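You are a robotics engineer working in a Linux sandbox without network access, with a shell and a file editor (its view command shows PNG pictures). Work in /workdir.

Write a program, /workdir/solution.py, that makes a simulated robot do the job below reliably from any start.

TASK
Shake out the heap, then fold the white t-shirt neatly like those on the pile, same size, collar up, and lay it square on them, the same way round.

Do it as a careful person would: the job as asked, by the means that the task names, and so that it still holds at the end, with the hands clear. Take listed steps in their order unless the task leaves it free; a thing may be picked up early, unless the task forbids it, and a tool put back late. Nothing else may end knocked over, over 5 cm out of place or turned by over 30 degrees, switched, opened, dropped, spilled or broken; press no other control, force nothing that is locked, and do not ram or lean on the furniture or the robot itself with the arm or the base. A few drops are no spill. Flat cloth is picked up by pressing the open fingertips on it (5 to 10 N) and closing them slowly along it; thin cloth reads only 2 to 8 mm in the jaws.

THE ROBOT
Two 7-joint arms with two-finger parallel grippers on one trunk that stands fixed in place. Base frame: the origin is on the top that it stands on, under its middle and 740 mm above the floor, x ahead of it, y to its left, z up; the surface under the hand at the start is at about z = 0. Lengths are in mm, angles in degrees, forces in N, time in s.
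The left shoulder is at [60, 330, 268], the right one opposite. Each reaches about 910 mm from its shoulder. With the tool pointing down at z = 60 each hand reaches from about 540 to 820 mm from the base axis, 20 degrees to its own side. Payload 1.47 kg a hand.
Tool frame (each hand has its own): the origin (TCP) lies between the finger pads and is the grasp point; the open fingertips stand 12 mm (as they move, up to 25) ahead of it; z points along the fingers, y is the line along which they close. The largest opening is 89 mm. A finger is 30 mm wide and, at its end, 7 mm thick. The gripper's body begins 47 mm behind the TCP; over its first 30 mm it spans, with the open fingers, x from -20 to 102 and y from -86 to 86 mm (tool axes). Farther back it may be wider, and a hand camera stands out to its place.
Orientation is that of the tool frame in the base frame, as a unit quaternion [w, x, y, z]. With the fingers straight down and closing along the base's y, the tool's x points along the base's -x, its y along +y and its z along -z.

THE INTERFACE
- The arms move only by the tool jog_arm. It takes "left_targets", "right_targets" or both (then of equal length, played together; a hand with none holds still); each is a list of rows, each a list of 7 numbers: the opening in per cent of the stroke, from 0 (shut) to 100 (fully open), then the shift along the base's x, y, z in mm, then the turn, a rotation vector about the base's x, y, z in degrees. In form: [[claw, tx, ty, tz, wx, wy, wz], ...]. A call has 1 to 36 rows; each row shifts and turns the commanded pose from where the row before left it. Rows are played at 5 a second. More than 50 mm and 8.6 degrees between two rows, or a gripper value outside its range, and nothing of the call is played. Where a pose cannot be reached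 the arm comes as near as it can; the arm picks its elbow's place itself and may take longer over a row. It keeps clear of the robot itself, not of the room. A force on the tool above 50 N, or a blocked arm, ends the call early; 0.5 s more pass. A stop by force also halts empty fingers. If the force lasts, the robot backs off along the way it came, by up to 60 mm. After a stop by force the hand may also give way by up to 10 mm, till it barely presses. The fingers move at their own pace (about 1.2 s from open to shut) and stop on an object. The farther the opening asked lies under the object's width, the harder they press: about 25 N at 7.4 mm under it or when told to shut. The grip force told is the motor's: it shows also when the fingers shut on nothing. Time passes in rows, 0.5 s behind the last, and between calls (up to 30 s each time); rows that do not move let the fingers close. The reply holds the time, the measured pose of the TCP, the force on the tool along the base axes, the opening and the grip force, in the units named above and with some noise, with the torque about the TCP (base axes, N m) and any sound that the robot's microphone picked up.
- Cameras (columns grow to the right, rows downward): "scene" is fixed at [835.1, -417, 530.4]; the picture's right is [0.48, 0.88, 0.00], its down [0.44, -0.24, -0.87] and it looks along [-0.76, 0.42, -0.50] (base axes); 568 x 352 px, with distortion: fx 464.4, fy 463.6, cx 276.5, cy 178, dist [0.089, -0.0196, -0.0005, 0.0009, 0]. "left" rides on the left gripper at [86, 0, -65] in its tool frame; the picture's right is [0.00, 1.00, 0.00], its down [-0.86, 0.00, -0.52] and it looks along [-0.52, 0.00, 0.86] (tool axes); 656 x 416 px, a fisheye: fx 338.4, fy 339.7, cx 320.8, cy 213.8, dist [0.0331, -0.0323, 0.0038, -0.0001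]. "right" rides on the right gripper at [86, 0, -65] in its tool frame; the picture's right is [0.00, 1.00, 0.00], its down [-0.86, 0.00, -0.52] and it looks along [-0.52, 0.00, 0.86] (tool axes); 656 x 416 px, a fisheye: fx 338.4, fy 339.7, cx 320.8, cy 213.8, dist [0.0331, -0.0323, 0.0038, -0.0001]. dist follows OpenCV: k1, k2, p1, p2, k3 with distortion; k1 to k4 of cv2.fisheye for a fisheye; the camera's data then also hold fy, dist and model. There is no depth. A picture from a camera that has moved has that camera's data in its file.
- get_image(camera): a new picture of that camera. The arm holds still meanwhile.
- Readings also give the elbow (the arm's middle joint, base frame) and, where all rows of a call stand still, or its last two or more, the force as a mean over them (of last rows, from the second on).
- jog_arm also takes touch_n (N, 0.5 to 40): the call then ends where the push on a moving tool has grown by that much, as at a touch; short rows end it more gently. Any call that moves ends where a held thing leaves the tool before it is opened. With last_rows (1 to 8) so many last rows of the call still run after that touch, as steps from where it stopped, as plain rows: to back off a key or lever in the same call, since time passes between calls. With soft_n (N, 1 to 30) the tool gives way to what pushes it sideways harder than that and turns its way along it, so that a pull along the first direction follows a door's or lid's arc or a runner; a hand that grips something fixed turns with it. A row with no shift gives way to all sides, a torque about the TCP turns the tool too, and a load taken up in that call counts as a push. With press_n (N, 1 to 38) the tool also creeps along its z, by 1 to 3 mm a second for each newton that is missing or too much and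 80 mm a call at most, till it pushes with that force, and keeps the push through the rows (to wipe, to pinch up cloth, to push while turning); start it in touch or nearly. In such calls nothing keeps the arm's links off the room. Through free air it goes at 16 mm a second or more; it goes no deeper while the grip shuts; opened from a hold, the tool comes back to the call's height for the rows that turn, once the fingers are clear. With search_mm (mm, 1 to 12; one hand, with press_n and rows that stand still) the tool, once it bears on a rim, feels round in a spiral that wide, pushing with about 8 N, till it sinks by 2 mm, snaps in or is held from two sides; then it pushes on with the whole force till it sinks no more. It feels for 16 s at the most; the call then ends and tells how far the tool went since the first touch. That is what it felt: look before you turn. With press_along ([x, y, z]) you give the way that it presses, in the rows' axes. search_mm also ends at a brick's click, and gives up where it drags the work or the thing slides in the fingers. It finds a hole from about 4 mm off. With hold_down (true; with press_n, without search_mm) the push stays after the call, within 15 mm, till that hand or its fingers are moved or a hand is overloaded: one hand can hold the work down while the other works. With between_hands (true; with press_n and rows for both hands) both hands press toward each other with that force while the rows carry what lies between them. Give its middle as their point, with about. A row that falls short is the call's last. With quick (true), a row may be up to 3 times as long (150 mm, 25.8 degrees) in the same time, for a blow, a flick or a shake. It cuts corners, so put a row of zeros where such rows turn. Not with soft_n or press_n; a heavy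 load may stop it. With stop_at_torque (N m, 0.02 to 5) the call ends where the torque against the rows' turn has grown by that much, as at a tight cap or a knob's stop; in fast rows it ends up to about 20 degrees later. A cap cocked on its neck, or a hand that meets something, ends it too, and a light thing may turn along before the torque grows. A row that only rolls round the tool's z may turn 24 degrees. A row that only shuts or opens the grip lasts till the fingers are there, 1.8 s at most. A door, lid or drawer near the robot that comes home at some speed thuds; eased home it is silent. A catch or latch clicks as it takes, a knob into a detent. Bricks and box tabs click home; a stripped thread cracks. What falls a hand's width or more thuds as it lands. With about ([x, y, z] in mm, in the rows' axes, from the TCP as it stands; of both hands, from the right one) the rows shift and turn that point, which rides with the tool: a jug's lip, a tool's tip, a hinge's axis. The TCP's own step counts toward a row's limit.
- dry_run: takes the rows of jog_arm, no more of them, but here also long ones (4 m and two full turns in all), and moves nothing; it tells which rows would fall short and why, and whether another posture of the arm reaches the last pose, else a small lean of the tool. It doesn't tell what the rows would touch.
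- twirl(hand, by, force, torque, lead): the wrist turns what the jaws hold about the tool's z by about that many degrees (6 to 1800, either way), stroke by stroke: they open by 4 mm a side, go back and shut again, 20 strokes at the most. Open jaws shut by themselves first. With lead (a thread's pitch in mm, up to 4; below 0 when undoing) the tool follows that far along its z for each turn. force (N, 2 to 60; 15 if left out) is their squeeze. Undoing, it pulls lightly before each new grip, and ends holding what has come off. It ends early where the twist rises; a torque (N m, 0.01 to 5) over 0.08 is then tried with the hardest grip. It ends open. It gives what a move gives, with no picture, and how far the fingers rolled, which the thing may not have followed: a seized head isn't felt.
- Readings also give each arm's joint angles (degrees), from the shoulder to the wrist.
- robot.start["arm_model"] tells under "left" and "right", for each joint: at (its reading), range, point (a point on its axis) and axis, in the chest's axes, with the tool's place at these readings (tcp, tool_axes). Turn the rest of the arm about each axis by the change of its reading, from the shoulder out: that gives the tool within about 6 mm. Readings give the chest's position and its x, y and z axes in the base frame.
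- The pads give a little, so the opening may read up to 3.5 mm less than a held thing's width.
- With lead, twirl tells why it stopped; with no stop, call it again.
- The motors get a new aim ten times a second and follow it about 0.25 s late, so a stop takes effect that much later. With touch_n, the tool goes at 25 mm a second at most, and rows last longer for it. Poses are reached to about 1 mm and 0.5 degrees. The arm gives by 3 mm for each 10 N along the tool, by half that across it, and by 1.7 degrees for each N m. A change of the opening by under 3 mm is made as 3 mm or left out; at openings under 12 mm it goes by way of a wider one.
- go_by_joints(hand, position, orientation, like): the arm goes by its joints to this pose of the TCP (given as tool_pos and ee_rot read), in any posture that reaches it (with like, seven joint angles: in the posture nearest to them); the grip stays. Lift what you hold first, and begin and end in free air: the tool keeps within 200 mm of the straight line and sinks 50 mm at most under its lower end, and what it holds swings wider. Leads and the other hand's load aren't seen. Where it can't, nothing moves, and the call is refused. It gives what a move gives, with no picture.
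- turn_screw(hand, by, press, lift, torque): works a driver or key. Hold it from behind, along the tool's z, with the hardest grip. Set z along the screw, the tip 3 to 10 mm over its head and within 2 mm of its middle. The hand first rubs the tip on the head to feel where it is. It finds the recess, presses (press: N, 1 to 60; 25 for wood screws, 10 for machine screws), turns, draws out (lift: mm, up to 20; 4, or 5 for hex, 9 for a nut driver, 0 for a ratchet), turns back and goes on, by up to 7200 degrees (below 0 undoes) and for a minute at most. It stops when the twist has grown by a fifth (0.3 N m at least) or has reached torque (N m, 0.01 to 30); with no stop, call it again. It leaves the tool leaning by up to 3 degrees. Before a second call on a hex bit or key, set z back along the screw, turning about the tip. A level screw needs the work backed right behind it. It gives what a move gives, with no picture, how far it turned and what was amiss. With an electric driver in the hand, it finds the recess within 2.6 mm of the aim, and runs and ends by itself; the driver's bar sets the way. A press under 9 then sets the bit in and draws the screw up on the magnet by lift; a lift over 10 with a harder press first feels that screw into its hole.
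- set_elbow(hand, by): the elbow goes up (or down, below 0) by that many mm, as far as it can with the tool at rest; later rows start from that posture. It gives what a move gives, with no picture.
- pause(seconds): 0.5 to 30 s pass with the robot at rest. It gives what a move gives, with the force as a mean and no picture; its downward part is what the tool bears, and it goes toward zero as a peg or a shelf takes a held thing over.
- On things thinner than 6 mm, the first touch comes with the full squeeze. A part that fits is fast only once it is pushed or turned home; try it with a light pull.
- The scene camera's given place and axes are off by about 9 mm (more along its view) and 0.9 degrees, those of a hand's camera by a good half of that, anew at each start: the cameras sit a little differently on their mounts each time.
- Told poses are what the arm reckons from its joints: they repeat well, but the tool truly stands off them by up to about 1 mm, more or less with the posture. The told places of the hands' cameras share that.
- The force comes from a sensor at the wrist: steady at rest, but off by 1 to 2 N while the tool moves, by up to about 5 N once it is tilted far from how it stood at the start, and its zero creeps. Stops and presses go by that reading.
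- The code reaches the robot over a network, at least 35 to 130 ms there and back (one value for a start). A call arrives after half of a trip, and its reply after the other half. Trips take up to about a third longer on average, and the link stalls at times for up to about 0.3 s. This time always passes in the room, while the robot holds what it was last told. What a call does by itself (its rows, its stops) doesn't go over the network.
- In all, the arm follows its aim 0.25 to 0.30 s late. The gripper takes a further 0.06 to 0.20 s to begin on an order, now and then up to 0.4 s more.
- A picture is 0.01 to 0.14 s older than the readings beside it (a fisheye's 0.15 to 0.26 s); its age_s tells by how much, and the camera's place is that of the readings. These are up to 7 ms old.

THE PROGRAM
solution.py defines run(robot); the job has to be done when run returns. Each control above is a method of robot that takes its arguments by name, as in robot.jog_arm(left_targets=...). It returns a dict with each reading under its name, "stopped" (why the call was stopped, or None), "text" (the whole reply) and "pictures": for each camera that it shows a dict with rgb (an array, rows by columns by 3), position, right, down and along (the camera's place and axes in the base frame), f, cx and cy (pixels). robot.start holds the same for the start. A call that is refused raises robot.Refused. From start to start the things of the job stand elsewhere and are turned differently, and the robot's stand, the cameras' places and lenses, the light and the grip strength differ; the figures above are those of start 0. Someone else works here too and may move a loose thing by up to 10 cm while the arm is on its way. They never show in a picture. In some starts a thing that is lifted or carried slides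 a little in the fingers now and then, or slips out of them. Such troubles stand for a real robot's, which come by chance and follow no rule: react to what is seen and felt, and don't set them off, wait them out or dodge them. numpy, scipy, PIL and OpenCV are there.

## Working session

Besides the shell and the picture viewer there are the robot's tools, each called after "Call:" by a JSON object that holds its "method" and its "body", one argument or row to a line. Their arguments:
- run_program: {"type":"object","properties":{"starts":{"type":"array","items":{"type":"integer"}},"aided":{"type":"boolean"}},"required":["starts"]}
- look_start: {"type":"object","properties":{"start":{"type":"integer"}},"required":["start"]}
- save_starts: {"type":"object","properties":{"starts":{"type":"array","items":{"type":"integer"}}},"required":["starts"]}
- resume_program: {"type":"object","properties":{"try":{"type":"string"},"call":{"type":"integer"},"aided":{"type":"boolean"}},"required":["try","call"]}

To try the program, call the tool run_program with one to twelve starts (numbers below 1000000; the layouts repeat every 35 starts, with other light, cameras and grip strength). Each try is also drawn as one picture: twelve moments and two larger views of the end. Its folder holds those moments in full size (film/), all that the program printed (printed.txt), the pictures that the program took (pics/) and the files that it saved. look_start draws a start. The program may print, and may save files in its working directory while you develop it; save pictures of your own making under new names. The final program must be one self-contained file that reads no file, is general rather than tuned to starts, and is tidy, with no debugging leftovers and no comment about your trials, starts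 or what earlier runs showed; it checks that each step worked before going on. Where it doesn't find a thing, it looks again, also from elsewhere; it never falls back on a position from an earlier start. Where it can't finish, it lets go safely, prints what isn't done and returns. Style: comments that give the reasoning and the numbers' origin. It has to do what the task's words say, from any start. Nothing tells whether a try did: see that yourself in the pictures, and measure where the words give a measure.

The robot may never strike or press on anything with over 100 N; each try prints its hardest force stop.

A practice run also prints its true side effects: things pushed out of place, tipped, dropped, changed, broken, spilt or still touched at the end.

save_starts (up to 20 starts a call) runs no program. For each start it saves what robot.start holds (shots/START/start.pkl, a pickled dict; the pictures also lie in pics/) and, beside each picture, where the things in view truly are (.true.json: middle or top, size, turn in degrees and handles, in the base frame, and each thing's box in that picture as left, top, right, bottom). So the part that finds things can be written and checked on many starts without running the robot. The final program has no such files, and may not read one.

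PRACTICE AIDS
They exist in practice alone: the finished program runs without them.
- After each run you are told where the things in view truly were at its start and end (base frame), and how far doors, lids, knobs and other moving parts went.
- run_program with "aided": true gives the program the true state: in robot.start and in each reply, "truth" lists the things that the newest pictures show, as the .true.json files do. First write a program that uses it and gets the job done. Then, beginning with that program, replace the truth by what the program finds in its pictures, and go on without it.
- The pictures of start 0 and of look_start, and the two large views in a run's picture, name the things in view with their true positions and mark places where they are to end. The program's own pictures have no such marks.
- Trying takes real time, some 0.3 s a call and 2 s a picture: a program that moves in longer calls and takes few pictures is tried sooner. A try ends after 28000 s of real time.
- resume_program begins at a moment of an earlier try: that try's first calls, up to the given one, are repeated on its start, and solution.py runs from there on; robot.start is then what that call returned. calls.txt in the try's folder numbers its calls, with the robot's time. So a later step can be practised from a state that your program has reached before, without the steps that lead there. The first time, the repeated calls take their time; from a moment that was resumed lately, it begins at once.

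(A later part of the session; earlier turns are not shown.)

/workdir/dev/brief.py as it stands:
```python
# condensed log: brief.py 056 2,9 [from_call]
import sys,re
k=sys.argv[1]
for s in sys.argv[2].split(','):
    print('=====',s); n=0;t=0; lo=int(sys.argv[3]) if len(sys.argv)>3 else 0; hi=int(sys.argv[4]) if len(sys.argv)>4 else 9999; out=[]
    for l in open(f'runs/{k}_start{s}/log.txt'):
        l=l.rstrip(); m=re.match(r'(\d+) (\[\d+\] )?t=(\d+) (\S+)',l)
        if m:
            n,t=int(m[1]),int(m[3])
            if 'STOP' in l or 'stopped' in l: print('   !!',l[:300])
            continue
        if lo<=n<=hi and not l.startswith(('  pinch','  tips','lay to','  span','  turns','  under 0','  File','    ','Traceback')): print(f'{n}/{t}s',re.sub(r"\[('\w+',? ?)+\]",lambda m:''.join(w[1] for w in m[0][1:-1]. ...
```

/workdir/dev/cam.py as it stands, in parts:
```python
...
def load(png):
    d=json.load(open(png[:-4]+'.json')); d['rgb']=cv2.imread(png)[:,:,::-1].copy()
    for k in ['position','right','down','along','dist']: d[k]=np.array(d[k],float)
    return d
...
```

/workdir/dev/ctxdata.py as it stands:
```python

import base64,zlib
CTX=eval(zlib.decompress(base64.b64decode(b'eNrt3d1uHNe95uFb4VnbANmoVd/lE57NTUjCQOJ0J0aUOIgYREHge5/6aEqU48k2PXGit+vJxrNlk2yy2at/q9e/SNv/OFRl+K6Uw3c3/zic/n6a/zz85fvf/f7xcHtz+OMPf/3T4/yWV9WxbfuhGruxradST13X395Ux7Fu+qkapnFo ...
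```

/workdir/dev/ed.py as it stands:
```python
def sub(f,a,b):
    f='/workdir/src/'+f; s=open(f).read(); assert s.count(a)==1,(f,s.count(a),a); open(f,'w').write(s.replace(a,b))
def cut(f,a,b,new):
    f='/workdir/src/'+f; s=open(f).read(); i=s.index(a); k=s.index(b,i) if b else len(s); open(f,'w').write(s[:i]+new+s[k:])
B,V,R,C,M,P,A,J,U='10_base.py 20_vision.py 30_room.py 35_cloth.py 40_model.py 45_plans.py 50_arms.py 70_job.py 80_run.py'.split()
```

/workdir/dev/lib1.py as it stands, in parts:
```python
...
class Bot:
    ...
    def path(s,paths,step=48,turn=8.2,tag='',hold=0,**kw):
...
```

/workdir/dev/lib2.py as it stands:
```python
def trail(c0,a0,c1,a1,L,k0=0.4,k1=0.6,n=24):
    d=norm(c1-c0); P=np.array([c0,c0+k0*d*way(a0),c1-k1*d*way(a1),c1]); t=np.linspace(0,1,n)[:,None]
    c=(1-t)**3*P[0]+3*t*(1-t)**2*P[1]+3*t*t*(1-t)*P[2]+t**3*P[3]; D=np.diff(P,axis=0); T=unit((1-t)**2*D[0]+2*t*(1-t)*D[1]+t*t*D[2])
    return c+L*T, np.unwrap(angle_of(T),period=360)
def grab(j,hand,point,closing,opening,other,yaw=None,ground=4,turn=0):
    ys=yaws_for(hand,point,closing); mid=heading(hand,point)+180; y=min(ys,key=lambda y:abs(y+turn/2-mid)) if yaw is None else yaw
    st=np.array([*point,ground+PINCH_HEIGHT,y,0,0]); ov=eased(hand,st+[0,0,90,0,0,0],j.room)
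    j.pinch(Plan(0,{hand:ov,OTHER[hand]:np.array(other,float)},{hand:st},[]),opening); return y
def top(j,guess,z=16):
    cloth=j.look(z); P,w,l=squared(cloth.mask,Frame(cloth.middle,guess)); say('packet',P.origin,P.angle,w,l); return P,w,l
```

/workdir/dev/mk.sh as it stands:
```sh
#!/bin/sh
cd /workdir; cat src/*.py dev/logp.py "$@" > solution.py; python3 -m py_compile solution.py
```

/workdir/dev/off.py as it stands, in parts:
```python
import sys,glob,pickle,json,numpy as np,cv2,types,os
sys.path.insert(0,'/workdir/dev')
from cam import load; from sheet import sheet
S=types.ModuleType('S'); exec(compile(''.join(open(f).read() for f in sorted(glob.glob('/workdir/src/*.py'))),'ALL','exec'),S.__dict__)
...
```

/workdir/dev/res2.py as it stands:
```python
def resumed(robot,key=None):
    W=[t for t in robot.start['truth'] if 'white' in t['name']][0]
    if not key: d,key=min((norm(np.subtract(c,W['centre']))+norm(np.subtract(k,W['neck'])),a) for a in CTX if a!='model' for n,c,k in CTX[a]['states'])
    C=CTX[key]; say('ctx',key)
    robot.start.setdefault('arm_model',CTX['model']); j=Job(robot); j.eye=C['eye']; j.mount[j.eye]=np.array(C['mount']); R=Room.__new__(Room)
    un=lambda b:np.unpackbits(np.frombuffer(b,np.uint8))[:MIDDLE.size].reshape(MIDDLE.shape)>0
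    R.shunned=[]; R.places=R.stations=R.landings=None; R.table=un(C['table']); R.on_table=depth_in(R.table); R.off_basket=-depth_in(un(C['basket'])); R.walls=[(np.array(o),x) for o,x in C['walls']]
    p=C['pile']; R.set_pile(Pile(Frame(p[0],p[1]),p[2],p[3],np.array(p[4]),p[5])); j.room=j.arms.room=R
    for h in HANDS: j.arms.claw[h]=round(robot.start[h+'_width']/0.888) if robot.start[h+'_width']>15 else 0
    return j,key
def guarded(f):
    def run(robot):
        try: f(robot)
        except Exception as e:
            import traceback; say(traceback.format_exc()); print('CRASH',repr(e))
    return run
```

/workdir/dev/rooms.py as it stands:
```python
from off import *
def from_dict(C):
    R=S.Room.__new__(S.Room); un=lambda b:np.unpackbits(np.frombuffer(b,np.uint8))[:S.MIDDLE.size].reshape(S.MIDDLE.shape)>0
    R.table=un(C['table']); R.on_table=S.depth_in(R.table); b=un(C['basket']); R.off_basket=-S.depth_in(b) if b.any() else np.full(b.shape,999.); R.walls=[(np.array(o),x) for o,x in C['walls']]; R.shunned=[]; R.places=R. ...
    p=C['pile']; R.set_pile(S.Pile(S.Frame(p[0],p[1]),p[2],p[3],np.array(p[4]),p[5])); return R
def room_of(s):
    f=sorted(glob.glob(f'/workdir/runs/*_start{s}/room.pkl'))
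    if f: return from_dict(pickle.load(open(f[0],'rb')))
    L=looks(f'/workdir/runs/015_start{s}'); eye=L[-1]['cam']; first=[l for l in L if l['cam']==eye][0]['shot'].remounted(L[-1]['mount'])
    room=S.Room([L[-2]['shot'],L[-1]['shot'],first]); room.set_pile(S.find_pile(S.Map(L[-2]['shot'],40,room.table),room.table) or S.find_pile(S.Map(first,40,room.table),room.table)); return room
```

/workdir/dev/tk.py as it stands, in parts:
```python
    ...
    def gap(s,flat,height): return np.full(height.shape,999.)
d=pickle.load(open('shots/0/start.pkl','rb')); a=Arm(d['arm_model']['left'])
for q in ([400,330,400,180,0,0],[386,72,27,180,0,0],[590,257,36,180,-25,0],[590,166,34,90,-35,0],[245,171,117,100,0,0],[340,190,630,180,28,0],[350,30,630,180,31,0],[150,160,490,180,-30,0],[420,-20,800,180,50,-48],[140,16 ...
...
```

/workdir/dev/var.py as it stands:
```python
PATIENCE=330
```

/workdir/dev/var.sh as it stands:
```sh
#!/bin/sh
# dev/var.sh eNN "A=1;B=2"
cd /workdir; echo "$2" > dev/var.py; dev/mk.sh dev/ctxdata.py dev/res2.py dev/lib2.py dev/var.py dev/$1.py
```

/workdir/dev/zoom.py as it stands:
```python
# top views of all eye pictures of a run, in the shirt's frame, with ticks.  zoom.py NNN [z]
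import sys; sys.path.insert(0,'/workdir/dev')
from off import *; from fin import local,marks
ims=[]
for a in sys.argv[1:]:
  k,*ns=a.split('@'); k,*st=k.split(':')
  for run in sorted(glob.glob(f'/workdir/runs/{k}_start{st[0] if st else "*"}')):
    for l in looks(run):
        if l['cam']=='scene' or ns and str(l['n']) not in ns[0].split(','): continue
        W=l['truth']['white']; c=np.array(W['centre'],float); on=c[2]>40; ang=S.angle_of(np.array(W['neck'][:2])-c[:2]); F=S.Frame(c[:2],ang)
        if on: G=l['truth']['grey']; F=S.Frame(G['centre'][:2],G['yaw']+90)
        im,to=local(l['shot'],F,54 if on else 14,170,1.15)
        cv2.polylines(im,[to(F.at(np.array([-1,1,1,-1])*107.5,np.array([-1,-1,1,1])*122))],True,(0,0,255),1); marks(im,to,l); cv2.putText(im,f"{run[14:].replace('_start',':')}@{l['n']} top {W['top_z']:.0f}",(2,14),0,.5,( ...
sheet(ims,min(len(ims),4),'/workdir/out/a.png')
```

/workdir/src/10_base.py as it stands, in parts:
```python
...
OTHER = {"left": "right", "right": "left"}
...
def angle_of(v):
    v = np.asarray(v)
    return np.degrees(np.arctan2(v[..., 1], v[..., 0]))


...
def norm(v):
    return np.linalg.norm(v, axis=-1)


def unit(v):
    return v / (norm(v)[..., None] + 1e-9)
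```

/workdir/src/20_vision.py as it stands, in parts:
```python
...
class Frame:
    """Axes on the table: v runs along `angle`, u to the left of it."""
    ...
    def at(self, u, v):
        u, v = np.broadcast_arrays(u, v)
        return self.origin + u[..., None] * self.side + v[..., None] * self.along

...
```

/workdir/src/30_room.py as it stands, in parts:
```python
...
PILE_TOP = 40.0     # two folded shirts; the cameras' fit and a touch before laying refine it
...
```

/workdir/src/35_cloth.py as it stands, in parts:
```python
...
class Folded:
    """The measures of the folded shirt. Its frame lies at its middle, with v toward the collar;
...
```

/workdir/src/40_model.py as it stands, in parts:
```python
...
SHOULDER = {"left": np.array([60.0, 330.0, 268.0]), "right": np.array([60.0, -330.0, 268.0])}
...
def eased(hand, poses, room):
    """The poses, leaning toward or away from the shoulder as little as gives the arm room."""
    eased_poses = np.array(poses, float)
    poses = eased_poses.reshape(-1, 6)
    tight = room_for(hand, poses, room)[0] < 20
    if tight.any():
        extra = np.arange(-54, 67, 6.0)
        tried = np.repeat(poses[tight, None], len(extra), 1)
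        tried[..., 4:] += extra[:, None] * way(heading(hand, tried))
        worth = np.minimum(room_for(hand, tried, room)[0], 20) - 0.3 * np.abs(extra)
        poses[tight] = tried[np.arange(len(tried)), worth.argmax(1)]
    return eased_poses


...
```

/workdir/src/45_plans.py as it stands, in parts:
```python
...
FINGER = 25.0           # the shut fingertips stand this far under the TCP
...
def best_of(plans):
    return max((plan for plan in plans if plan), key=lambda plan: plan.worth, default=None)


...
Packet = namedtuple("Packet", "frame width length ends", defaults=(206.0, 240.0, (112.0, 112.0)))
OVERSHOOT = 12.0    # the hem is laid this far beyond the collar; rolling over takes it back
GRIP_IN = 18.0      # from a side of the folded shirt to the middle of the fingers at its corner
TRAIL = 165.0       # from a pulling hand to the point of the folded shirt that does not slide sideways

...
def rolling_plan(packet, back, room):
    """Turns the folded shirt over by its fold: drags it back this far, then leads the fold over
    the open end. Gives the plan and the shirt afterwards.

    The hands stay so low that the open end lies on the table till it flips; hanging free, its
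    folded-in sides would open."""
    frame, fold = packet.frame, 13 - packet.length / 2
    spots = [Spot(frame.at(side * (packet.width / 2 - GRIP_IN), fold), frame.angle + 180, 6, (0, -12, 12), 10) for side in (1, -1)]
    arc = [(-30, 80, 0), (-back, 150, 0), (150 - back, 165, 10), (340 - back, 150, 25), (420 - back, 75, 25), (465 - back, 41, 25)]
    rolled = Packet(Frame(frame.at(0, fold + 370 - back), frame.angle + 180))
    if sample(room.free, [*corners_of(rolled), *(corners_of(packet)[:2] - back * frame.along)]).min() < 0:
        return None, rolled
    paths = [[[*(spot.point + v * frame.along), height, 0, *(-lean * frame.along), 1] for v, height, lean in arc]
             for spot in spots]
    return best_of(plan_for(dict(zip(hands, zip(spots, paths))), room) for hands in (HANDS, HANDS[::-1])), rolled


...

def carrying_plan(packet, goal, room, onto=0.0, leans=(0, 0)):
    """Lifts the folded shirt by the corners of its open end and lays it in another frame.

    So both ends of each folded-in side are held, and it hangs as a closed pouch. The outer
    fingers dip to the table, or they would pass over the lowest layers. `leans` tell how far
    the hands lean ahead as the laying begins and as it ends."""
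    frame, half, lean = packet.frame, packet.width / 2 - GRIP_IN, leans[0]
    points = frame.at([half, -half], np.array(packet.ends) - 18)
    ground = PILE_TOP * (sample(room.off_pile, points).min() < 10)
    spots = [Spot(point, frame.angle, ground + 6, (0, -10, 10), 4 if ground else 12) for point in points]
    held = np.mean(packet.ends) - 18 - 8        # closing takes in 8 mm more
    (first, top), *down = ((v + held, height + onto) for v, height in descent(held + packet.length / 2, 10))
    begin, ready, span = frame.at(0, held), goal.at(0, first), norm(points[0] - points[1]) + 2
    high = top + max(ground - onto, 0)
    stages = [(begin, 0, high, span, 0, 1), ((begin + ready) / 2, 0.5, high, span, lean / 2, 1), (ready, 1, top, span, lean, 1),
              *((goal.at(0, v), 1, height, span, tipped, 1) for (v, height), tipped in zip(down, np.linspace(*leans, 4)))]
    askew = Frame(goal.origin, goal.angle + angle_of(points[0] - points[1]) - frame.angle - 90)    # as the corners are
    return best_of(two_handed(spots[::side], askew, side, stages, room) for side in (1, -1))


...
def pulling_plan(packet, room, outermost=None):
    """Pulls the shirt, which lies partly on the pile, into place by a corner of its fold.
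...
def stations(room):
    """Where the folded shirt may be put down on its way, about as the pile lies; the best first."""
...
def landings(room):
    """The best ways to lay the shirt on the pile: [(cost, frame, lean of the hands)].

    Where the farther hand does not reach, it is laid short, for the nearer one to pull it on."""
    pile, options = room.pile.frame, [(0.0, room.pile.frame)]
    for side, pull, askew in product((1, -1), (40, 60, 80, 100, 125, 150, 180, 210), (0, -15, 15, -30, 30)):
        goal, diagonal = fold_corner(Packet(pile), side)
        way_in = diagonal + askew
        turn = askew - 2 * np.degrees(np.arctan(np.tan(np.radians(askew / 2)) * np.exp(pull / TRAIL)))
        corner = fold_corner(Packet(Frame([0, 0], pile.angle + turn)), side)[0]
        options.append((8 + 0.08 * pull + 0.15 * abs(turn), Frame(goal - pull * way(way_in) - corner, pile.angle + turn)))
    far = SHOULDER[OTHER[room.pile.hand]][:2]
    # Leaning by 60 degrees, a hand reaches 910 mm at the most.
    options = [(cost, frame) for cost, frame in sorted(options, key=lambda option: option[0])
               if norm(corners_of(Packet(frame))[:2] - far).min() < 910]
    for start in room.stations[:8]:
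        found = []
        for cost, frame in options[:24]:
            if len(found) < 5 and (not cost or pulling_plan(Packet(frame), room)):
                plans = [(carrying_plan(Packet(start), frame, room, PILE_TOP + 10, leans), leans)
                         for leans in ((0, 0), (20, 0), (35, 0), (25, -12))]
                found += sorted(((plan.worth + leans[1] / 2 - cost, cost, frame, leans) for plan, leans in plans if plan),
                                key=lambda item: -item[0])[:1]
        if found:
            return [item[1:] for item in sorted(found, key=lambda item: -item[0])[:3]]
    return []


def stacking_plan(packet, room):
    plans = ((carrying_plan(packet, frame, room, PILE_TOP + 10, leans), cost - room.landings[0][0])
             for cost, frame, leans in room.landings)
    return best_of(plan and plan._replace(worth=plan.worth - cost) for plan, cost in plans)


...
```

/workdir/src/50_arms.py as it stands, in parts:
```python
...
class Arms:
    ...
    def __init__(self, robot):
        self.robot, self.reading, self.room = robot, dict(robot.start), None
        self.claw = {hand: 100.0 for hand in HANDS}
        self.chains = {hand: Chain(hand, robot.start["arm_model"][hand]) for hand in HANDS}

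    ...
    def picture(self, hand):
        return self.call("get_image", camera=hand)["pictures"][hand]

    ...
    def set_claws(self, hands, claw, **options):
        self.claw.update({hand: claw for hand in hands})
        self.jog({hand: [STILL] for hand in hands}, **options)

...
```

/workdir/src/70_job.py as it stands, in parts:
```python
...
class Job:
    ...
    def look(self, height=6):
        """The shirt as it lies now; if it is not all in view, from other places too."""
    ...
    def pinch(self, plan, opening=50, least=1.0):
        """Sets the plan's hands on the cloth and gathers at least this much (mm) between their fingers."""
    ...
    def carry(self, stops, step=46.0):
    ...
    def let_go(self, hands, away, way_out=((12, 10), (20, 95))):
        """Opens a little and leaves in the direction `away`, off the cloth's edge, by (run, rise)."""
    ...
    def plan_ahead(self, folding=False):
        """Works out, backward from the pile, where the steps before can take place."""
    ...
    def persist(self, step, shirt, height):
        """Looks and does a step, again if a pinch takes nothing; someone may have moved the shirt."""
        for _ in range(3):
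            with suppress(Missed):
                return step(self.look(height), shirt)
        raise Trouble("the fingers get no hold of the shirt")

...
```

```bash
cd /workdir; export OMP_NUM_THREADS=1 OPENBLAS_NUM_THREADS=1; cp -r src old/src_056b; cat > dev/ctx.py <<'E'
# ctx.py 056:33 ... -> dev/ctxdata.py (rooms of those runs, for resumes)
import sys,zlib,base64; sys.path.insert(0,'/workdir/dev')
from off import *
D={}
for a in sys.argv[1:]:
    k,s=a.split(':'); D[a]=pickle.load(open(f'runs/{k}_start{s}/room.pkl','rb'))
D['model']=pickle.load(open('shots/0/start.pkl','rb'))['arm_model']
open('dev/ctxdata.py','w').write('\nimport base64,zlib\nCTX=eval(zlib.decompress(base64.b64decode(%r)).decode())\n'%base64.b64encode(zlib.compress(repr(D).encode(),9)))
E
cp dev/ctxdata.py dev/ctxdata_017.py; python3 dev/ctx.py 056:33 056:27 056:0 056:17 056:9 056:13 056:34 056:2
python3 - <<'E'
import sys; sys.path.insert(0,'dev')
from ed import *
sub(P,"    arc = [(-30, 80, 0), (-back, 150, 0), (150 - back, 165, 10), (340 - back, 150, 25), (420 - back, 75, 25), (465 - back, 41, 25)]\n","    arc = [(-30, 80, 0), *((v - back, height, lean) for v, height, lean in ROLL)]\n")
sub(P,"fold + 370 - back","fold + ROLL[-1][0] - 95 - back")
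sub(P,"TRAIL = 165.0","ROLL = ((0, 150, 0), (110, 190, 5), (190, 212, 15), (270, 205, 20), (380, 90, 25), (430, 41, 25))\nTRAIL = 165.0")
E
cat > dev/e40.py <<'E'
@guarded
def run(robot):
    j,key=resumed(robot,KEY); j.plan_ahead()
    folded=Folded(j.look(16),ANGLE)
    plan,rolled=rolling_plan(folded,BACK,j.room)
    hands=j.pinch(plan,50,4)
    if SNAP:
        for s in plan.stops:
            j.carry([s],38); j.arms.picture('scene')
    else: j.carry(plan.stops,38)
    j.let_go(hands,ANGLE,((12, 6), (25, 8), (28, 95))); j.arms.picture('scene')
    Folded(j.look(16))
E
cat > dev/t18.py <<'E'
import sys; sys.path.insert(0,'/workdir/dev')
from rooms import *
room=from_dict(pickle.load(open('runs/056_start33/room.pkl','rb')))
for b in (210,290,140):
    p,r=S.rolling_plan(S.Packet(S.Frame([424,81],64.7),203,234),b,room); print(b,p and p.worth,r.frame.origin)
E
python3 dev/t18.py; grep -n "^13[5-9]\|^14[0-2]" runs/056_start33/log.txt | cut -c1-170
```

```text
210 9.114720848771253 [432.97451513  99.98573354]
290 -8.623572122169875 [398.78588606  27.65912957]
140 4.58768795092638 [462.88956557 163.27151202]
171:135 [1499] t=309 go_by_joints<travel L[380,330,520,180,5,0] w31.2 F[0,-1,0] e0 R[304,22,136,155,17,3] w88.8 F[0,0,0] e10 
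172:136 [1503] t=311 go_by_joints<travel L[454,-49,136,155,4,9] w31.2 F[0,-1,-1] e2 R[304,23,136,155,17,3] w88.8 F[0,0,0] e10 
173:137 [1505] t=312 pinch<handle L[455,-49,136,155,4,9] w44.4 F[0,-1,0] e2 R[304,23,136,155,17,3] w44.4 F[0,0,0] e10 
174:138 [1511] t=313 pinch<handle L[455,-48,48,155,4,9] w44.4 F[1,-1,-1] e2 R[304,23,48,154,17,3] w44.4 F[0,-1,-1] e1 
175:139 [1534] t=316 pinch<handle L[456,-49,29,155,4,9] w44.4 F[0,-1,3] e3 R[304,23,32,154,17,3] w45.1 F[-1,-3,11] e1 
176:140 [1565] t=318 pinch<handle L[457,-50,34,155,5,9] w7.9 F[1,0,10] e3 R[305,25,32,154,17,4] w8.4 F[0,1,7] e1 
177:141 [1636] t=323 carry<handle L[562,184,38,155,-7,-14] w7.2 F[-1,-2,6] e1 R[411,251,38,155,25,-16] w7.6 F[0,-1,3] e5 
178:142 [1662] t=325 let_go<handle L[563,184,39,155,-7,-14] w31.2 F[1,0,0] e1 R[412,251,37,155,25,-16] w31.6 F[0,0,0] e4 
```

```bash
cd /workdir; dev/var.sh e40 "KEY='056:33';ANGLE=65;BACK=210;SNAP=1"
```

```text
(no output)
```

Call:
{"method": "resume_program", "body": {
  "try": "056_start33",
  "call": 134,
  "aided": true
}}

```text
start 33: the program ran to its end; ended at 348 s after 31 calls; force stops 0; side effects: none; picture: runs/057_start33/film.png
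truly, at the start (base frame, mm): white t-shirt middle [418.0, -172.0, 37.0], its own corners (two of the hem, then the upper outer ends) [[498.0, -176.0, 1.0], [418.0, -195.0, 1.0], [400.0, -71.0, 1.0], [476.0, -243.0, 3.0]], the middle of its top edge [334.0, -112.0, 2.0], 16% lying open; folded grey t-shirt middle [477.0, -551.0, 31.0], turned 103.0 degrees; folded black t-shirt middle [475.0, -550.0, 10.0], turned 100.0 degrees
truly, at the end (base frame, mm): white t-shirt middle [442.0, 121.0, 12.0], its own corners (two of the hem, then the upper outer ends) [[418.0, -15.0, 3.0], [341.0, 14.0, 4.0], [370.0, 134.0, 9.0], [461.0, 102.0, 11.0]], the middle of its top edge [398.0, 31.0, 12.0], 27% lying open
```

```bash
cd /workdir; export OMP_NUM_THREADS=1 OPENBLAS_NUM_THREADS=1; cut -c1-200 runs/057_start33/log.txt | grep -v go_by; python3 dev/zoom.py 057; cp out/a.png out/b.png; cat dev/pics.py; python3 dev/pics.py - scene 400
```

```text
ctx 056:33
1 t=305 pic right own [511,174,31] [443,235,8] [356,107,10] [432,49,12] neck [452,151,2] top 40.0
  folded [424,81] 64.56 203.0 233.0 ends [142,119] out 28.23 fill 0.89 ink 0  widths [203,204,203,203,205,205,204,198,200]
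  pinch 9.55 ('l', [304, 24, 48, 155, 17, 3]) ('r', [455, -48, 48, 155, 4, 9])
4 [777] t=314 pinch L[304,24,136,155,17,3] w44.4 F[0,-1,0] e8 R[455,-48,136,154,4,9] w44.4 F[0,0,0] e2 
5 [780] t=315 pinch L[304,23,48,154,17,3] w44.4 F[0,-1,-1] e1 R[455,-48,48,155,4,9] w44.4 F[0,0,0] e8 
6 [793] t=317 pinch<_run_code L[303,22,31,154,17,3] w45.1 F[-3,0,7] e2 R[455,-48,29,155,5,9] w44.4 F[0,0,3] e8 
7 [809] t=319 pinch<_run_code L[303,23,31,154,17,3] w45.1 F[-2,0,7] e2 R[455,-47,28,155,4,9] w44.9 F[-2,-1,8] e8 
8 [838] t=322 pinch L[305,23,32,154,17,3] w8.4 F[0,0,8] e2 R[458,-45,33,155,5,9] w7.2 F[1,1,8] e7 
9 [850] t=323 carry L[289,-3,77,155,17,3] w7.2 F[0,-1,-1] e2 R[438,-78,74,155,4,9] w6.8 F[0,0,0] e4 
10 t=323 pic scene own [500,151,2] [418,185,3] [331,60,12] [408,3,13] neck [429,105,2] top 79.0
11 [869] t=325 carry L[214,-166,150,155,19,-3] w7.2 F[0,-1,-1] e12 R[365,-237,151,155,4,9] w6.8 F[-1,0,0] e40 
12 t=325 pic scene own [389,-62,2] [313,-34,2] [234,-145,37] [315,-194,48] neck [322,-114,2] top 154.0
13 [890] t=327 carry L[261,-66,190,154,15,-1] w7.2 F[0,-1,-1] e12 R[412,-139,189,155,2,5] w6.8 F[-1,0,0] e6 
14 t=327 pic scene own [388,-61,2] [314,-33,2] [266,-77,72] [359,-106,75] neck [323,-115,2] top 192.0
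15 [900] t=329 carry L[295,6,212,155,11,-10] w7.2 F[0,-1,-1] e2 R[447,-65,212,155,-2,-4] w6.8 F[0,0,0] e1 
16 t=329 pic scene own [387,-54,2] [316,-31,1] [302,-3,90] [393,-36,95] neck [345,-70,11] top 213.0
17 [909] t=330 carry L[330,78,205,154,8,-15] w7.2 F[0,0,0] e44 R[481,6,205,154,-4,-9] w6.8 F[0,0,0] e5 
18 t=330 pic scene own [409,-6,2] [338,21,1] [333,63,84] [424,29,87] neck [369,-16,14] top 206.0
19 [919] t=332 carry L[367,158,113,155,7,-19] w7.2 F[1,-1,0] e78 R[518,85,113,154,-3,-9] w6.8 F[0,0,0] e4 
21 [936] t=336 carry L[377,176,91,155,7,-19] w7.2 F[0,0,0] e17 R[527,105,91,154,-2,-9] w6.8 F[0,0,0] e4 
22 t=336 pic scene own [411,-6,1] [337,21,1] [359,119,9] [448,85,11] neck [378,6,24] top 91.0
23 [944] t=337 carry L[399,223,41,155,6,-20] w7.6 F[0,-1,1] e4 R[550,152,43,155,2,-5] w6.8 F[-1,-1,3] e3 
24 t=337 pic scene own [418,-14,4] [341,14,4] [370,135,10] [461,103,11] neck [399,31,13] top 42.0
25 [954] t=339 let_go L[399,223,40,155,6,-20] w31.6 F[0,0,0] e3 R[549,151,40,155,2,-5] w30.8 F[0,0,0] e3 
26 [959] t=341 let_go L[410,249,136,155,6,-20] w31.6 F[0,0,0] e33 R[561,178,135,154,10,4] w30.8 F[-1,0,0] e3 
27 t=341 pic scene own [418,-15,3] [341,14,4] [370,134,9] [461,102,11] neck [398,31,12] top 34.0
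30 [963] t=348 hold_eye<view L[381,330,519,180,5,0] w31.6 F[0,0,0] e2 R[300,0,630,180,29,5] w88.8 F[0,0,0] e3 
31 t=348 pic right own [418,-15,3] [341,14,4] [370,134,9] [461,102,11] neck [398,31,12] top 34.0
  folded [438,108] -117.12 203.0 236.0 ends [110,129] out 12.28 fill 0.89 ink 330 [1,-51] widths [195,192,195,201,204,205,205,205,203]
import sys; sys.path.insert(0,'/workdir/dev')
from off import *
from fin import local,marks
# all pictures of a run, each cropped about the shirt's true centre
run=sorted(glob.glob('/workdir/runs/*'))[-1] if len(sys.argv)<2 or sys.argv[1]=='-' else glob.glob(f'/workdir/runs/{sys.argv[1]}*')[0]
L=looks(run); cams=sys.argv[2].split(',') if len(sys.argv)>2 else ['left','right','scene']; ims=[]; N=int(sys.argv[3]) if len(sys.argv)>3 else 240
for l in L:
    if l['cam'] not in cams: continue
    p=load(l['file']); c=np.array(l['truth']['white']['centre'],float); q=np.array([p['right'],p['down'],p['along']])@(c-p['position']); r=np.hypot(*q[:2]); t=np.arctan2(r,q[2])
    at=np.array([p['cx'],p['cy']])+p['f']*q[:2]/r*(np.tan(t) if l['cam']=='scene' else t); half=p['f']*200/np.linalg.norm(q)
    im=cv2.imread(l['file']); k=N/2/half*(1 if l['cam']=='scene' else -1); im=cv2.warpAffine(im,np.array([[k,0,N/2-k*at[0]],[0,k,N/2-k*at[1]]]),(N,N),flags=cv2.INTER_CUBIC).astype(float)
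    im=np.clip(im*min(1.8,230/np.percentile(im,99)),0,255).astype(np.uint8).copy(); cv2.putText(im,str(l['n'])+l['cam'][0],(2,14),0,.5,(0,255,255),1); ims.append(im)
sheet(ims,min(len(ims),1600//N),'/workdir/out/a.png')
W=L[-1]['truth']; print({k:(v['centre'],v.get('yaw'),v.get('top_z')) for k,v in W.items()})
{'white': ([442.0, 121.0, 12.0], None, 34.0), 'grey': ([477.0, -551.0, 31.0], 103.0, None), 'black': ([475.0, -550.0, 10.0], 100.0, None)}
```

View /workdir/out/a.png

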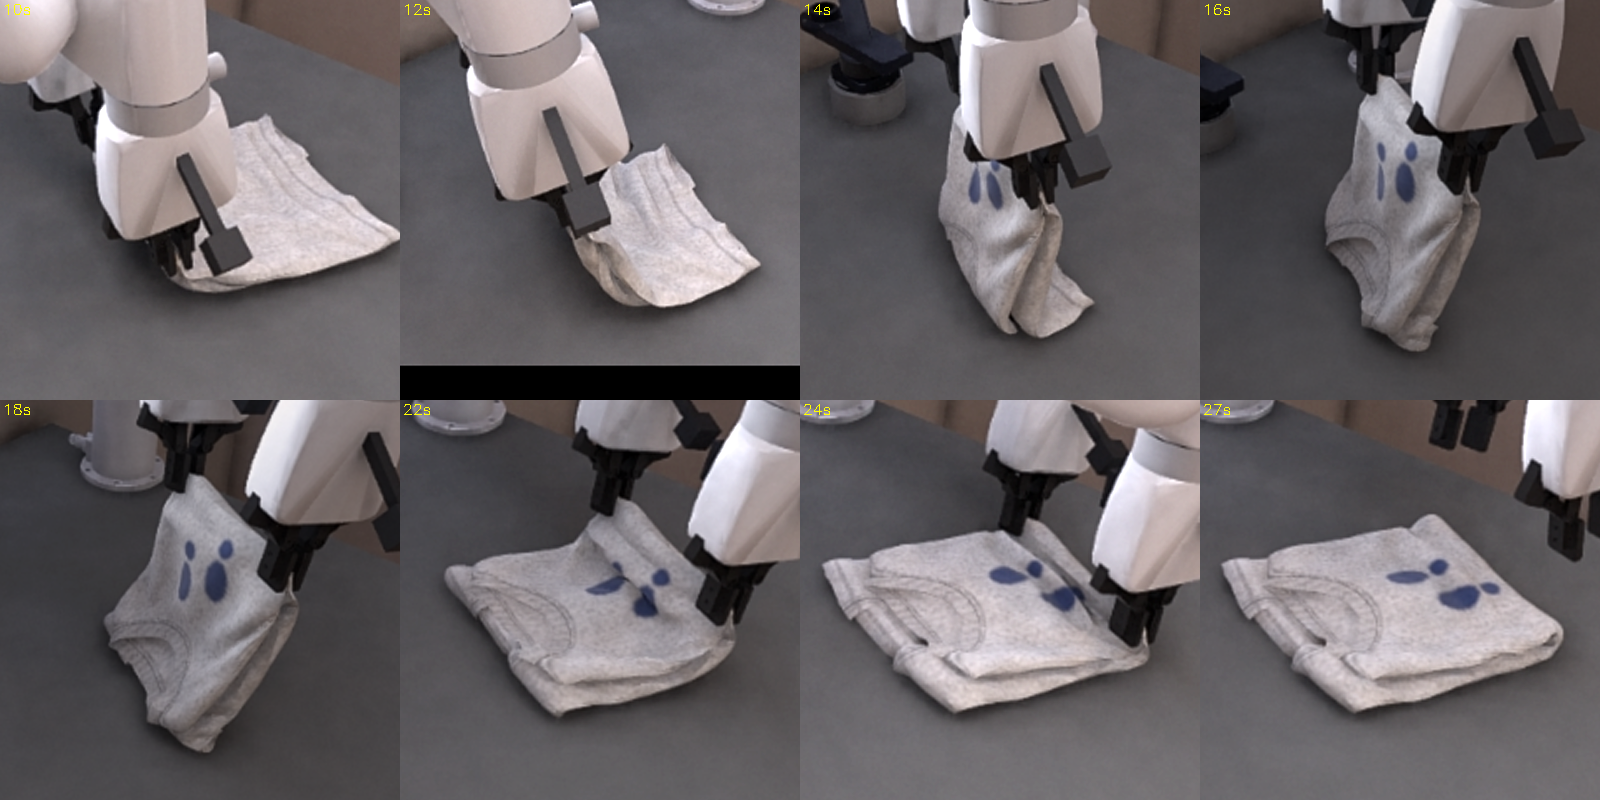

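View /workdir/out/b.png

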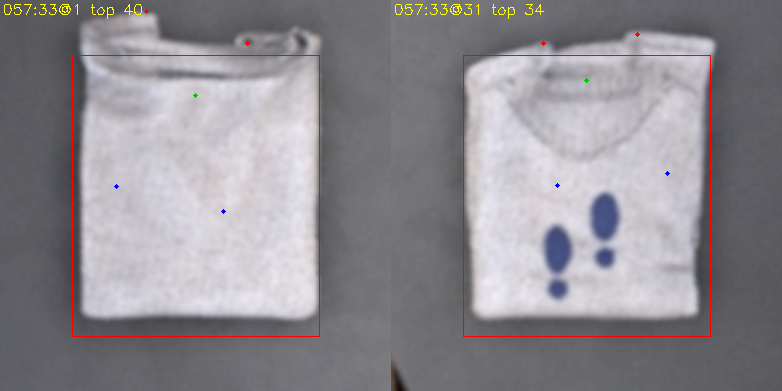

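```bash
cd /workdir; export OMP_NUM_THREADS=1 OPENBLAS_NUM_THREADS=1
python3 - <<'E'
import sys; sys.path.insert(0,'dev')
from ed import *
sub(P,"OVERSHOOT = 12.0 ","OVERSHOOT = 0.0 ")
cut(P,"    held = np.mean(packet.ends) - 18 - 8 ","    askew = Frame(goal.origin",'''    held = np.mean(packet.ends) - 18 - 19       # closing takes in 19 mm more
    hang, floor = held + packet.length / 2, onto + FINGER
    # (v, height, lean): along the hanging curve at which the lying part is about to slide.
    (first, top, _), *down = ((held + v, floor + height, tipped) for v, height, tipped in (
        (-hang - run_up, hang + 12, 0), (-0.65 * hang, 0.8 * hang, 0), (-0.31 * hang, 0.52 * hang, 0), *ENDING))
    begin, ready, span = frame.at(0, held), goal.at(0, first), norm(points[0] - points[1]) + 2
    high = top + max(ground - onto, 0)
    stages = [(begin, 0, high, span, 0, 1), ((begin + ready) / 2, 0.5, high, span, lean / 2, 1), (ready, 1, top, span, lean, 1),
              *((goal.at(0, v), 1, height, span, tipped + lean * share, 1)
                for (v, height, tipped), share in zip(down, (0.7, 0.3, 0, 0, 0, 0)))]
''')
sub(P,"def carrying_plan(packet, goal, room, onto=0.0, leans=(0, 0)):","def carrying_plan(packet, goal, room, onto=0.0, lean=0, run_up=10):")
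sub(P,"    frame, half, lean = packet.frame, packet.width / 2 - GRIP_IN, leans[0]\n","    frame, half = packet.frame, packet.width / 2 - GRIP_IN\n")
sub(P,"TRAIL = 165.0","ENDING = ((-22, 60, -10), (-2, 28, -25), (0, 8, -30))\nTRAIL = 165.0")
E
grep -n "^def cut" -A6 dev/ed.py; grep -n "def carrying_plan" -A26 src/45_plans.py
python3 - <<'E'
import sys,zlib,base64,pickle
d={}; exec(open('/workdir/dev/ctxdata_017.py').read(),d); A=d['CTX']; d={}; exec(open('/workdir/dev/ctxdata.py').read(),d); A.update(d['CTX']); print(list(A))
open('/workdir/dev/ctxdata.py','w').write('\nimport base64,zlib\nCTX=eval(zlib.decompress(base64.b64decode(%r)).decode())\n'%base64.b64encode(zlib.compress(repr(A).encode(),9)))
E
```

```text
3:def cut(f,a,b,new):
4-    f='/workdir/src/'+f; s=open(f).read(); i=s.index(a); k=s.index(b,i) if b else len(s); open(f,'w').write(s[:i]+new+s[k:])
5-B,V,R,C,M,P,A,J,U='10_base.py 20_vision.py 30_room.py 35_cloth.py 40_model.py 45_plans.py 50_arms.py 70_job.py 80_run.py'.split()
383:def carrying_plan(packet, goal, room, onto=0.0, lean=0, run_up=10):
384-    """Lifts the folded shirt by the corners of its open end and lays it in another frame.
385-
386-    So both ends of each folded-in side are held, and it hangs as a closed pouch. The outer
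387-    fingers dip to the table, or they would pass over the lowest layers. `leans` tell how far
388-    the hands lean ahead as the laying begins and as it ends."""
389-    frame, half = packet.frame, packet.width / 2 - GRIP_IN
390-    points = frame.at([half, -half], np.array(packet.ends) - 18)
391-    ground = PILE_TOP * (sample(room.off_pile, points).min() < 10)
392-    spots = [Spot(point, frame.angle, ground + 6, (0, -10, 10), 4 if ground else 12) for point in points]
393-    held = np.mean(packet.ends) - 18 - 19       # closing takes in 19 mm more
394-    hang, floor = held + packet.length / 2, onto + FINGER
395-    # (v, height, lean): along the hanging curve at which the lying part is about to slide.
396-    (first, top, _), *down = ((held + v, floor + height, tipped) for v, height, tipped in (
397-        (-hang - run_up, hang + 12, 0), (-0.65 * hang, 0.8 * hang, 0), (-0.31 * hang, 0.52 * hang, 0), *ENDING))
398-    begin, ready, span = frame.at(0, held), goal.at(0, first), norm(points[0] - points[1]) + 2
399-    high = top + max(ground - onto, 0)
400-    stages = [(begin, 0, high, span, 0, 1), ((begin + ready) / 2, 0.5, high, span, lean / 2, 1), (ready, 1, top, span, lean, 1),
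401-              *((goal.at(0, v), 1, height, span, tipped + lean * share, 1)
402-                for (v, height, tipped), share in zip(down, (0.7, 0.3, 0, 0, 0, 0)))]
403-    askew = Frame(goal.origin, goal.angle + angle_of(points[0] - points[1]) - frame.angle - 90)    # as the corners are
404-    return best_of(two_handed(spots[::side], askew, side, stages, room) for side in (1, -1))
405-
406-
407-def trailed(angle, path):
408-    """The direction in which the folded shirt trails after a pull along a path, given the one
409-    before; and the widest angle between the two on the way."""
['017:11', '017:10', '017:2', '017:4', '017:5', 'model', '056:33', '056:27', '056:0', '056:17', '056:9', '056:13', '056:34', '056:2']
```

```bash
cd /workdir; export OMP_NUM_THREADS=1 OPENBLAS_NUM_THREADS=1
python3 - <<'E'
import sys; sys.path.insert(0,'dev')
from ed import *
sub(M,"np.arange(-54, 67, 6.0)","np.arange(-54, 85, 6.0)")
cut(P,"    pile, options = room.pile.frame, [(0.0, room.pile.frame)]","    for side, pull, askew",'''    pile, far = room.pile.frame, SHOULDER[OTHER[room.pile.hand]][:2]
    options = [(shift, Frame(pile.origin + shift * unit(far - pile.origin), pile.angle)) for shift in (0, 6, 12)]
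''')
sub(P,"(8 + 0.08 * pull","(50 + 0.08 * pull")
sub(P,"    far = SHOULDER[OTHER[room.pile.hand]][:2]\n    # Leaning by 60 degrees, a hand reaches 910 mm at the most.","    # Nearly level, a hand reaches 930 mm at the most.")
sub(P,".min() < 910]",".min() < 930]")
cut(P,"            if len(found) < 5 and","        if found:",'''            if len(found) < 3 and (cost < 50 or not found and pulling_plan(Packet(frame), room)):
                plans = [(carrying_plan(Packet(start), frame, room, PILE_TOP + 10, lean), lean) for lean in (0, 25)]
                found += sorted(((plan.worth - cost, cost, frame, lean) for plan, lean in plans if plan),
                                key=lambda item: -item[0])[:1]
''')
sub(P,"PILE_TOP + 10, leans), cost - room.landings[0][0])\n             for cost, frame, leans in","PILE_TOP + 10, lean), cost - room.landings[0][0])\n             for cost, frame, lean in")
E
cat > dev/e41.py <<'E'
@guarded
def run(robot):
    j,key=resumed(robot,KEY); shirt=Frame(*SHIRT0)
    for step,height in ((j.fold_hem, 10), (j.roll_over, 16))[FIRST:]:
        shirt=j.persist(step,shirt,height)
    folded=Folded(j.look(16))
    plan=best_of(carrying_plan(folded,Frame(o,a),j.room) for o in ([430,0],[400,-40]) for a in GOALS)
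    hands=j.pinch(plan,66,5.3); n=len(plan.stops)
    j.carry(plan.stops[:3],38); j.arms.picture('scene')
    j.carry(plan.stops[3:-2],38); j.arms.picture('scene')
    for s in plan.stops[-2:]: j.carry([s],38); j.arms.picture('scene')
    j.arms.set_claws(hands,35); j.arms.picture('scene')
    j.let_go(hands,angle_of(sum(plan.stops[4][h]-plan.stops[3][h] for h in hands)),OUT); j.arms.picture('scene')
    Folded(j.look(16)); j.arms.picture('scene')
E
cat > dev/t19.py <<'E'
import sys,time; sys.path.insert(0,'/workdir/dev')
from rooms import *
for s in map(int,sys.argv[1:]):
    room=room_of(s); t=time.time(); room.stations=S.stations(room); L=S.landings(room); room.landings=L
    p=L and S.best_of(S.stacking_plan(S.Packet(f),room) for f in room.stations[:4])
    far=S.OTHER[room.pile.hand]
    print(s,[(round(c),l) for c,f,l in L],p and (round(p.worth),[np.round(k[far][4:]).astype(int).tolist() for k in p.stops[2:]]),round(time.time()-t),flush=True)
E
(python3 dev/t19.py 11 2 27 30 28 6 22 31 16 32 20 24 5 0 > out/t19a.txt 2>&1 &) ; (python3 dev/t19.py 18 25 13 3 9 19 17 4 33 23 10 > out/t19b.txt 2>&1 &); sleep 100; cat out/t19?.txt; grep -n "pic" runs/038_start11/log.txt | head -5; python3 dev/pics.py 054 scene 300 >/dev/null; cat runs/054_start11/log.txt | grep -v go_by | cut -c1-150 | tail -22
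```

```text
11 [(0, 0), (6, 0), (12, 0)] (1, [[29, -23], [21, -15], [17, -10], [7, -11], [-9, -12], [-14, -13]]) 1
2 [(0, 0), (6, 0), (12, 0)] (-1, [[32, -29], [23, -20], [19, -15], [8, -17], [-7, -18], [-12, -19]]) 1
27 [(0, 25), (6, 25), (12, 25)] (0, [[-23, 45], [-17, 33], [-12, 20], [3, 13], [13, 2], [17, -2]]) 2
30 [(0, 25), (6, 25), (12, 25)] (0, [[-24, 38], [-20, 27], [-12, 19], [1, 7], [14, 2], [17, -2]]) 2
28 [(0, 25), (6, 25), (12, 25)] (3, [[-21, 41], [-17, 29], [-12, 15], [1, 7], [10, -5], [16, -3]]) 2
6 [(0, 25), (6, 25), (12, 25)] (0, [[-24, 34], [-20, 22], [-13, 15], [-1, 1], [11, -4], [14, -8]]) 2
22 [(0, 0), (6, 0), (12, 0)] (3, [[12, -1], [12, -1], [12, -1], [2, -2], [-13, -3], [-18, -3]]) 4
31 [(0, 0), (6, 0), (12, 0)] (-4, [[38, -30], [28, -22], [24, -18], [13, -21], [-2, -24], [-7, -26]]) 2
16 [(0, 0), (6, 0), (12, 0)] (-1, [[20, -43], [9, -28], [3, -18], [-6, -15], [-18, -14], [-20, -18]]) 1
32 [(0, 0), (6, 0), (12, 0)] (-3, [[32, -42], [21, -27], [15, -17], [5, -14], [-7, -15], [-12, -14]]) 1
20 [(0, 0), (6, 0), (12, 25)] (-5, [[37, -34], [28, -26], [20, -16], [10, -16], [-3, -21], [-8, -21]]) 1
24 [(0, 0), (6, 0), (12, 0)] (-7, [[42, -37], [29, -24], [24, -20], [13, -21], [-2, -22], [-5, -28]]) 1
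5 [(0, 0), (6, 0), (12, 0)] (-6, [[36, -43], [27, -33], [23, -29], [10, -23], [-4, -28], [-9, -28]]) 1
0 [(57, 0)] (0, [[28, -24], [23, -20], [21, -20], [11, -24], [-4, -29], [-11, -25]]) 3
18 [(0, 0), (6, 0), (12, 0)] (-12, [[36, -45], [28, -36], [19, -20], [9, -17], [-4, -19], [-7, -23]]) 1
25 [(0, 0), (6, 0), (12, 0)] (-15, [[44, -44], [31, -31], [23, -22], [12, -22], [-1, -27], [-6, -26]]) 1
13 [(0, 0), (6, 0), (12, 0)] (-13, [[46, -42], [33, -29], [28, -25], [14, -21], [1, -27], [-4, -27]]) 1
3 [(6, 0), (12, 0)] (-12, [[40, -41], [31, -32], [21, -18], [10, -16], [-2, -19], [-4, -24]]) 1
9 [(53, 0)] (-4, [[35, -38], [24, -25], [17, -15], [7, -13], [-6, -16], [-8, -21]]) 1
19 [(53, 0)] (-13, [[39, -40], [27, -27], [23, -22], [12, -22], [-4, -21], [-6, -26]]) 1
17 [(54, 0)] (-7, [[40, -38], [30, -30], [25, -26], [14, -27], [-1, -29], [-6, -30]]) 1
4 [(56, 0)] (-13, [[36, -49], [28, -39], [21, -29], [11, -35], [-4, -35], [-9, -34]]) 2
33 [(53, 0)] (-15, [[42, -45], [32, -36], [30, -38], [16, -35], [2, -44], [-3, -45]]) 1
23 [(62, 0)] (-7, [[32, -31], [24, -22], [17, -12], [7, -11], [-7, -16], [-12, -15]]) 2
10 [(0, 0), (6, 0), (12, 0)] (6, [[21, -10], [17, -5], [16, -6], [6, -10], [-8, -17], [-14, -13]]) 2
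2:1 t=208 pic right own [288,252,7] [587,146,15] [483,-174,1] [140,-88,8] neck [296,-245,2] top 31.0
3:2 t=208 pic right own [288,252,7] [587,146,15] [483,-174,1] [140,-88,8] neck [296,-245,2] top 31.0
18:15 t=236 pic right own [308,250,6] [500,189,13] [394,-147,15] [140,-88,8] neck [309,-246,2] top 45.0
34:28 t=261 pic right own [421,203,6] [488,198,13] [403,-145,12] [324,-159,21] neck [308,-244,2] top 40.0
52:44 t=297 pic right own [413,201,6] [490,199,11] [478,103,9] [413,99,11] neck [453,162,38] top 56.0
  File "solution.py", line 1999, in run
    try: f(robot)
         ~^^^^^^^
  File "solution.py", line 2019, in run
    shirt=j.persist(step,shirt,height)
  File "solution.py", line 1808, in persist
    return step(self.look(height), shirt)
  File "solution.py", line 1861, in roll_over
    self.handle(best_rolling(folded, self.room), 50, 4, ((12, 6), (25, 8), (28, 95)))
    ~~~~~~~~~~~^^^^^^^^^^^^^^^^^^^^^^^^^^^^^^^^^^^^^^^^^^^^^^^^^^^^^^^^^^^^^^^^^^^^^^
  File "solution.py", line 1694, in handle
    self.let_go(hands, angle_of(sum(plan.stops[-1][hand] - plan.stops[-2][hand] for hand in hands)), way_out)
    ~~~~~~~~~~~^^^^^^^^^^^^^^^^^^^^^^^^^^^^^^^^^^^^^^^^^^^^^^^^^^^^^^^^^^^^^^^^^^^^^^^^^^^^^^^^^^^^^^^^^^^^^^
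  File "solution.py", line 1627, in let_go
    self.arms.move([{hand: eased(hand, poses[hand] + [*(run * way(away)), rise, 0, 0, 0], self.room)
    ~~~~~~~~~~~~~~^^^^^^^^^^^^^^^^^^^^^^^^^^^^^^^^^^^^^^^^^^^^^^^^^^^^^^^^^^^^^^^^^^^^^^^^^^^^^^^^^^
                     for hand in hands} for run, rise in way_out])
                     ^^^^^^^^^^^^^^^^^^^^^^^^^^^^^^^^^^^^^^^^^^^^^
  File "solution.py", line 1385, in move
    raise Trouble("an arm would touch something")
<run_path>.Trouble: an arm would touch something
Traceback (most recent call last):
  File "/workdir/dev/pics.py", line 13, in <module>
    sheet(ims,min(len(ims),1600//N),'/workdir/out/a.png')
    ~~~~~^^^^^^^^^^^^^^^^^^^^^^^^^^^^^^^^^^^^^^^^^^^^^^^^
  File "/workdir/dev/sheet.py", line 3, in sheet
    h=max(i.shape[0] for i in imgs); w=max(i.shape[1] for i in imgs)
ValueError: max() iterable argument is empty
```

```bash
cd /workdir; dev/var.sh e41 "KEY='017:11';SHIRT0=([440,200],252);FIRST=0;PATIENCE=0;GOALS=(250,265,280);OUT=((30,1),(42,8),(45,95))"
```

```text
(no output)
```

Call:
{"method": "resume_program", "body": {
  "try": "038_start11",
  "call": 127,
  "aided": true
}}

```text
start 11: the program ran to its end; ended at 322 s after 29 calls; force stops 0; side effects: none; picture: runs/058_start11/film.png
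truly, at the start (base frame, mm): white t-shirt middle [386.0, -70.0, 36.0], its own corners (two of the hem, then the upper outer ends) [[399.0, -139.0, 2.0], [369.0, -94.0, 2.0], [384.0, 38.0, 1.0], [463.0, -97.0, 11.0]], the middle of its top edge [393.0, -32.0, 40.0], 16% lying open; folded grey t-shirt middle [406.0, -427.0, 31.0], turned 95.0 degrees; folded black t-shirt middle [404.0, -422.0, 10.0], turned 92.0 degrees
truly, at the end (base frame, mm): white t-shirt middle [336.0, -109.0, 14.0], its own corners (two of the hem, then the upper outer ends) [[343.0, 10.0, 7.0], [439.0, -28.0, 3.0], [398.0, -138.0, 9.0], [353.0, -75.0, 13.0]], the middle of its top edge [391.0, -10.0, 22.0], 26% lying open
CRASH AttributeError("'NoneType' object has no attribute 'start'")
```

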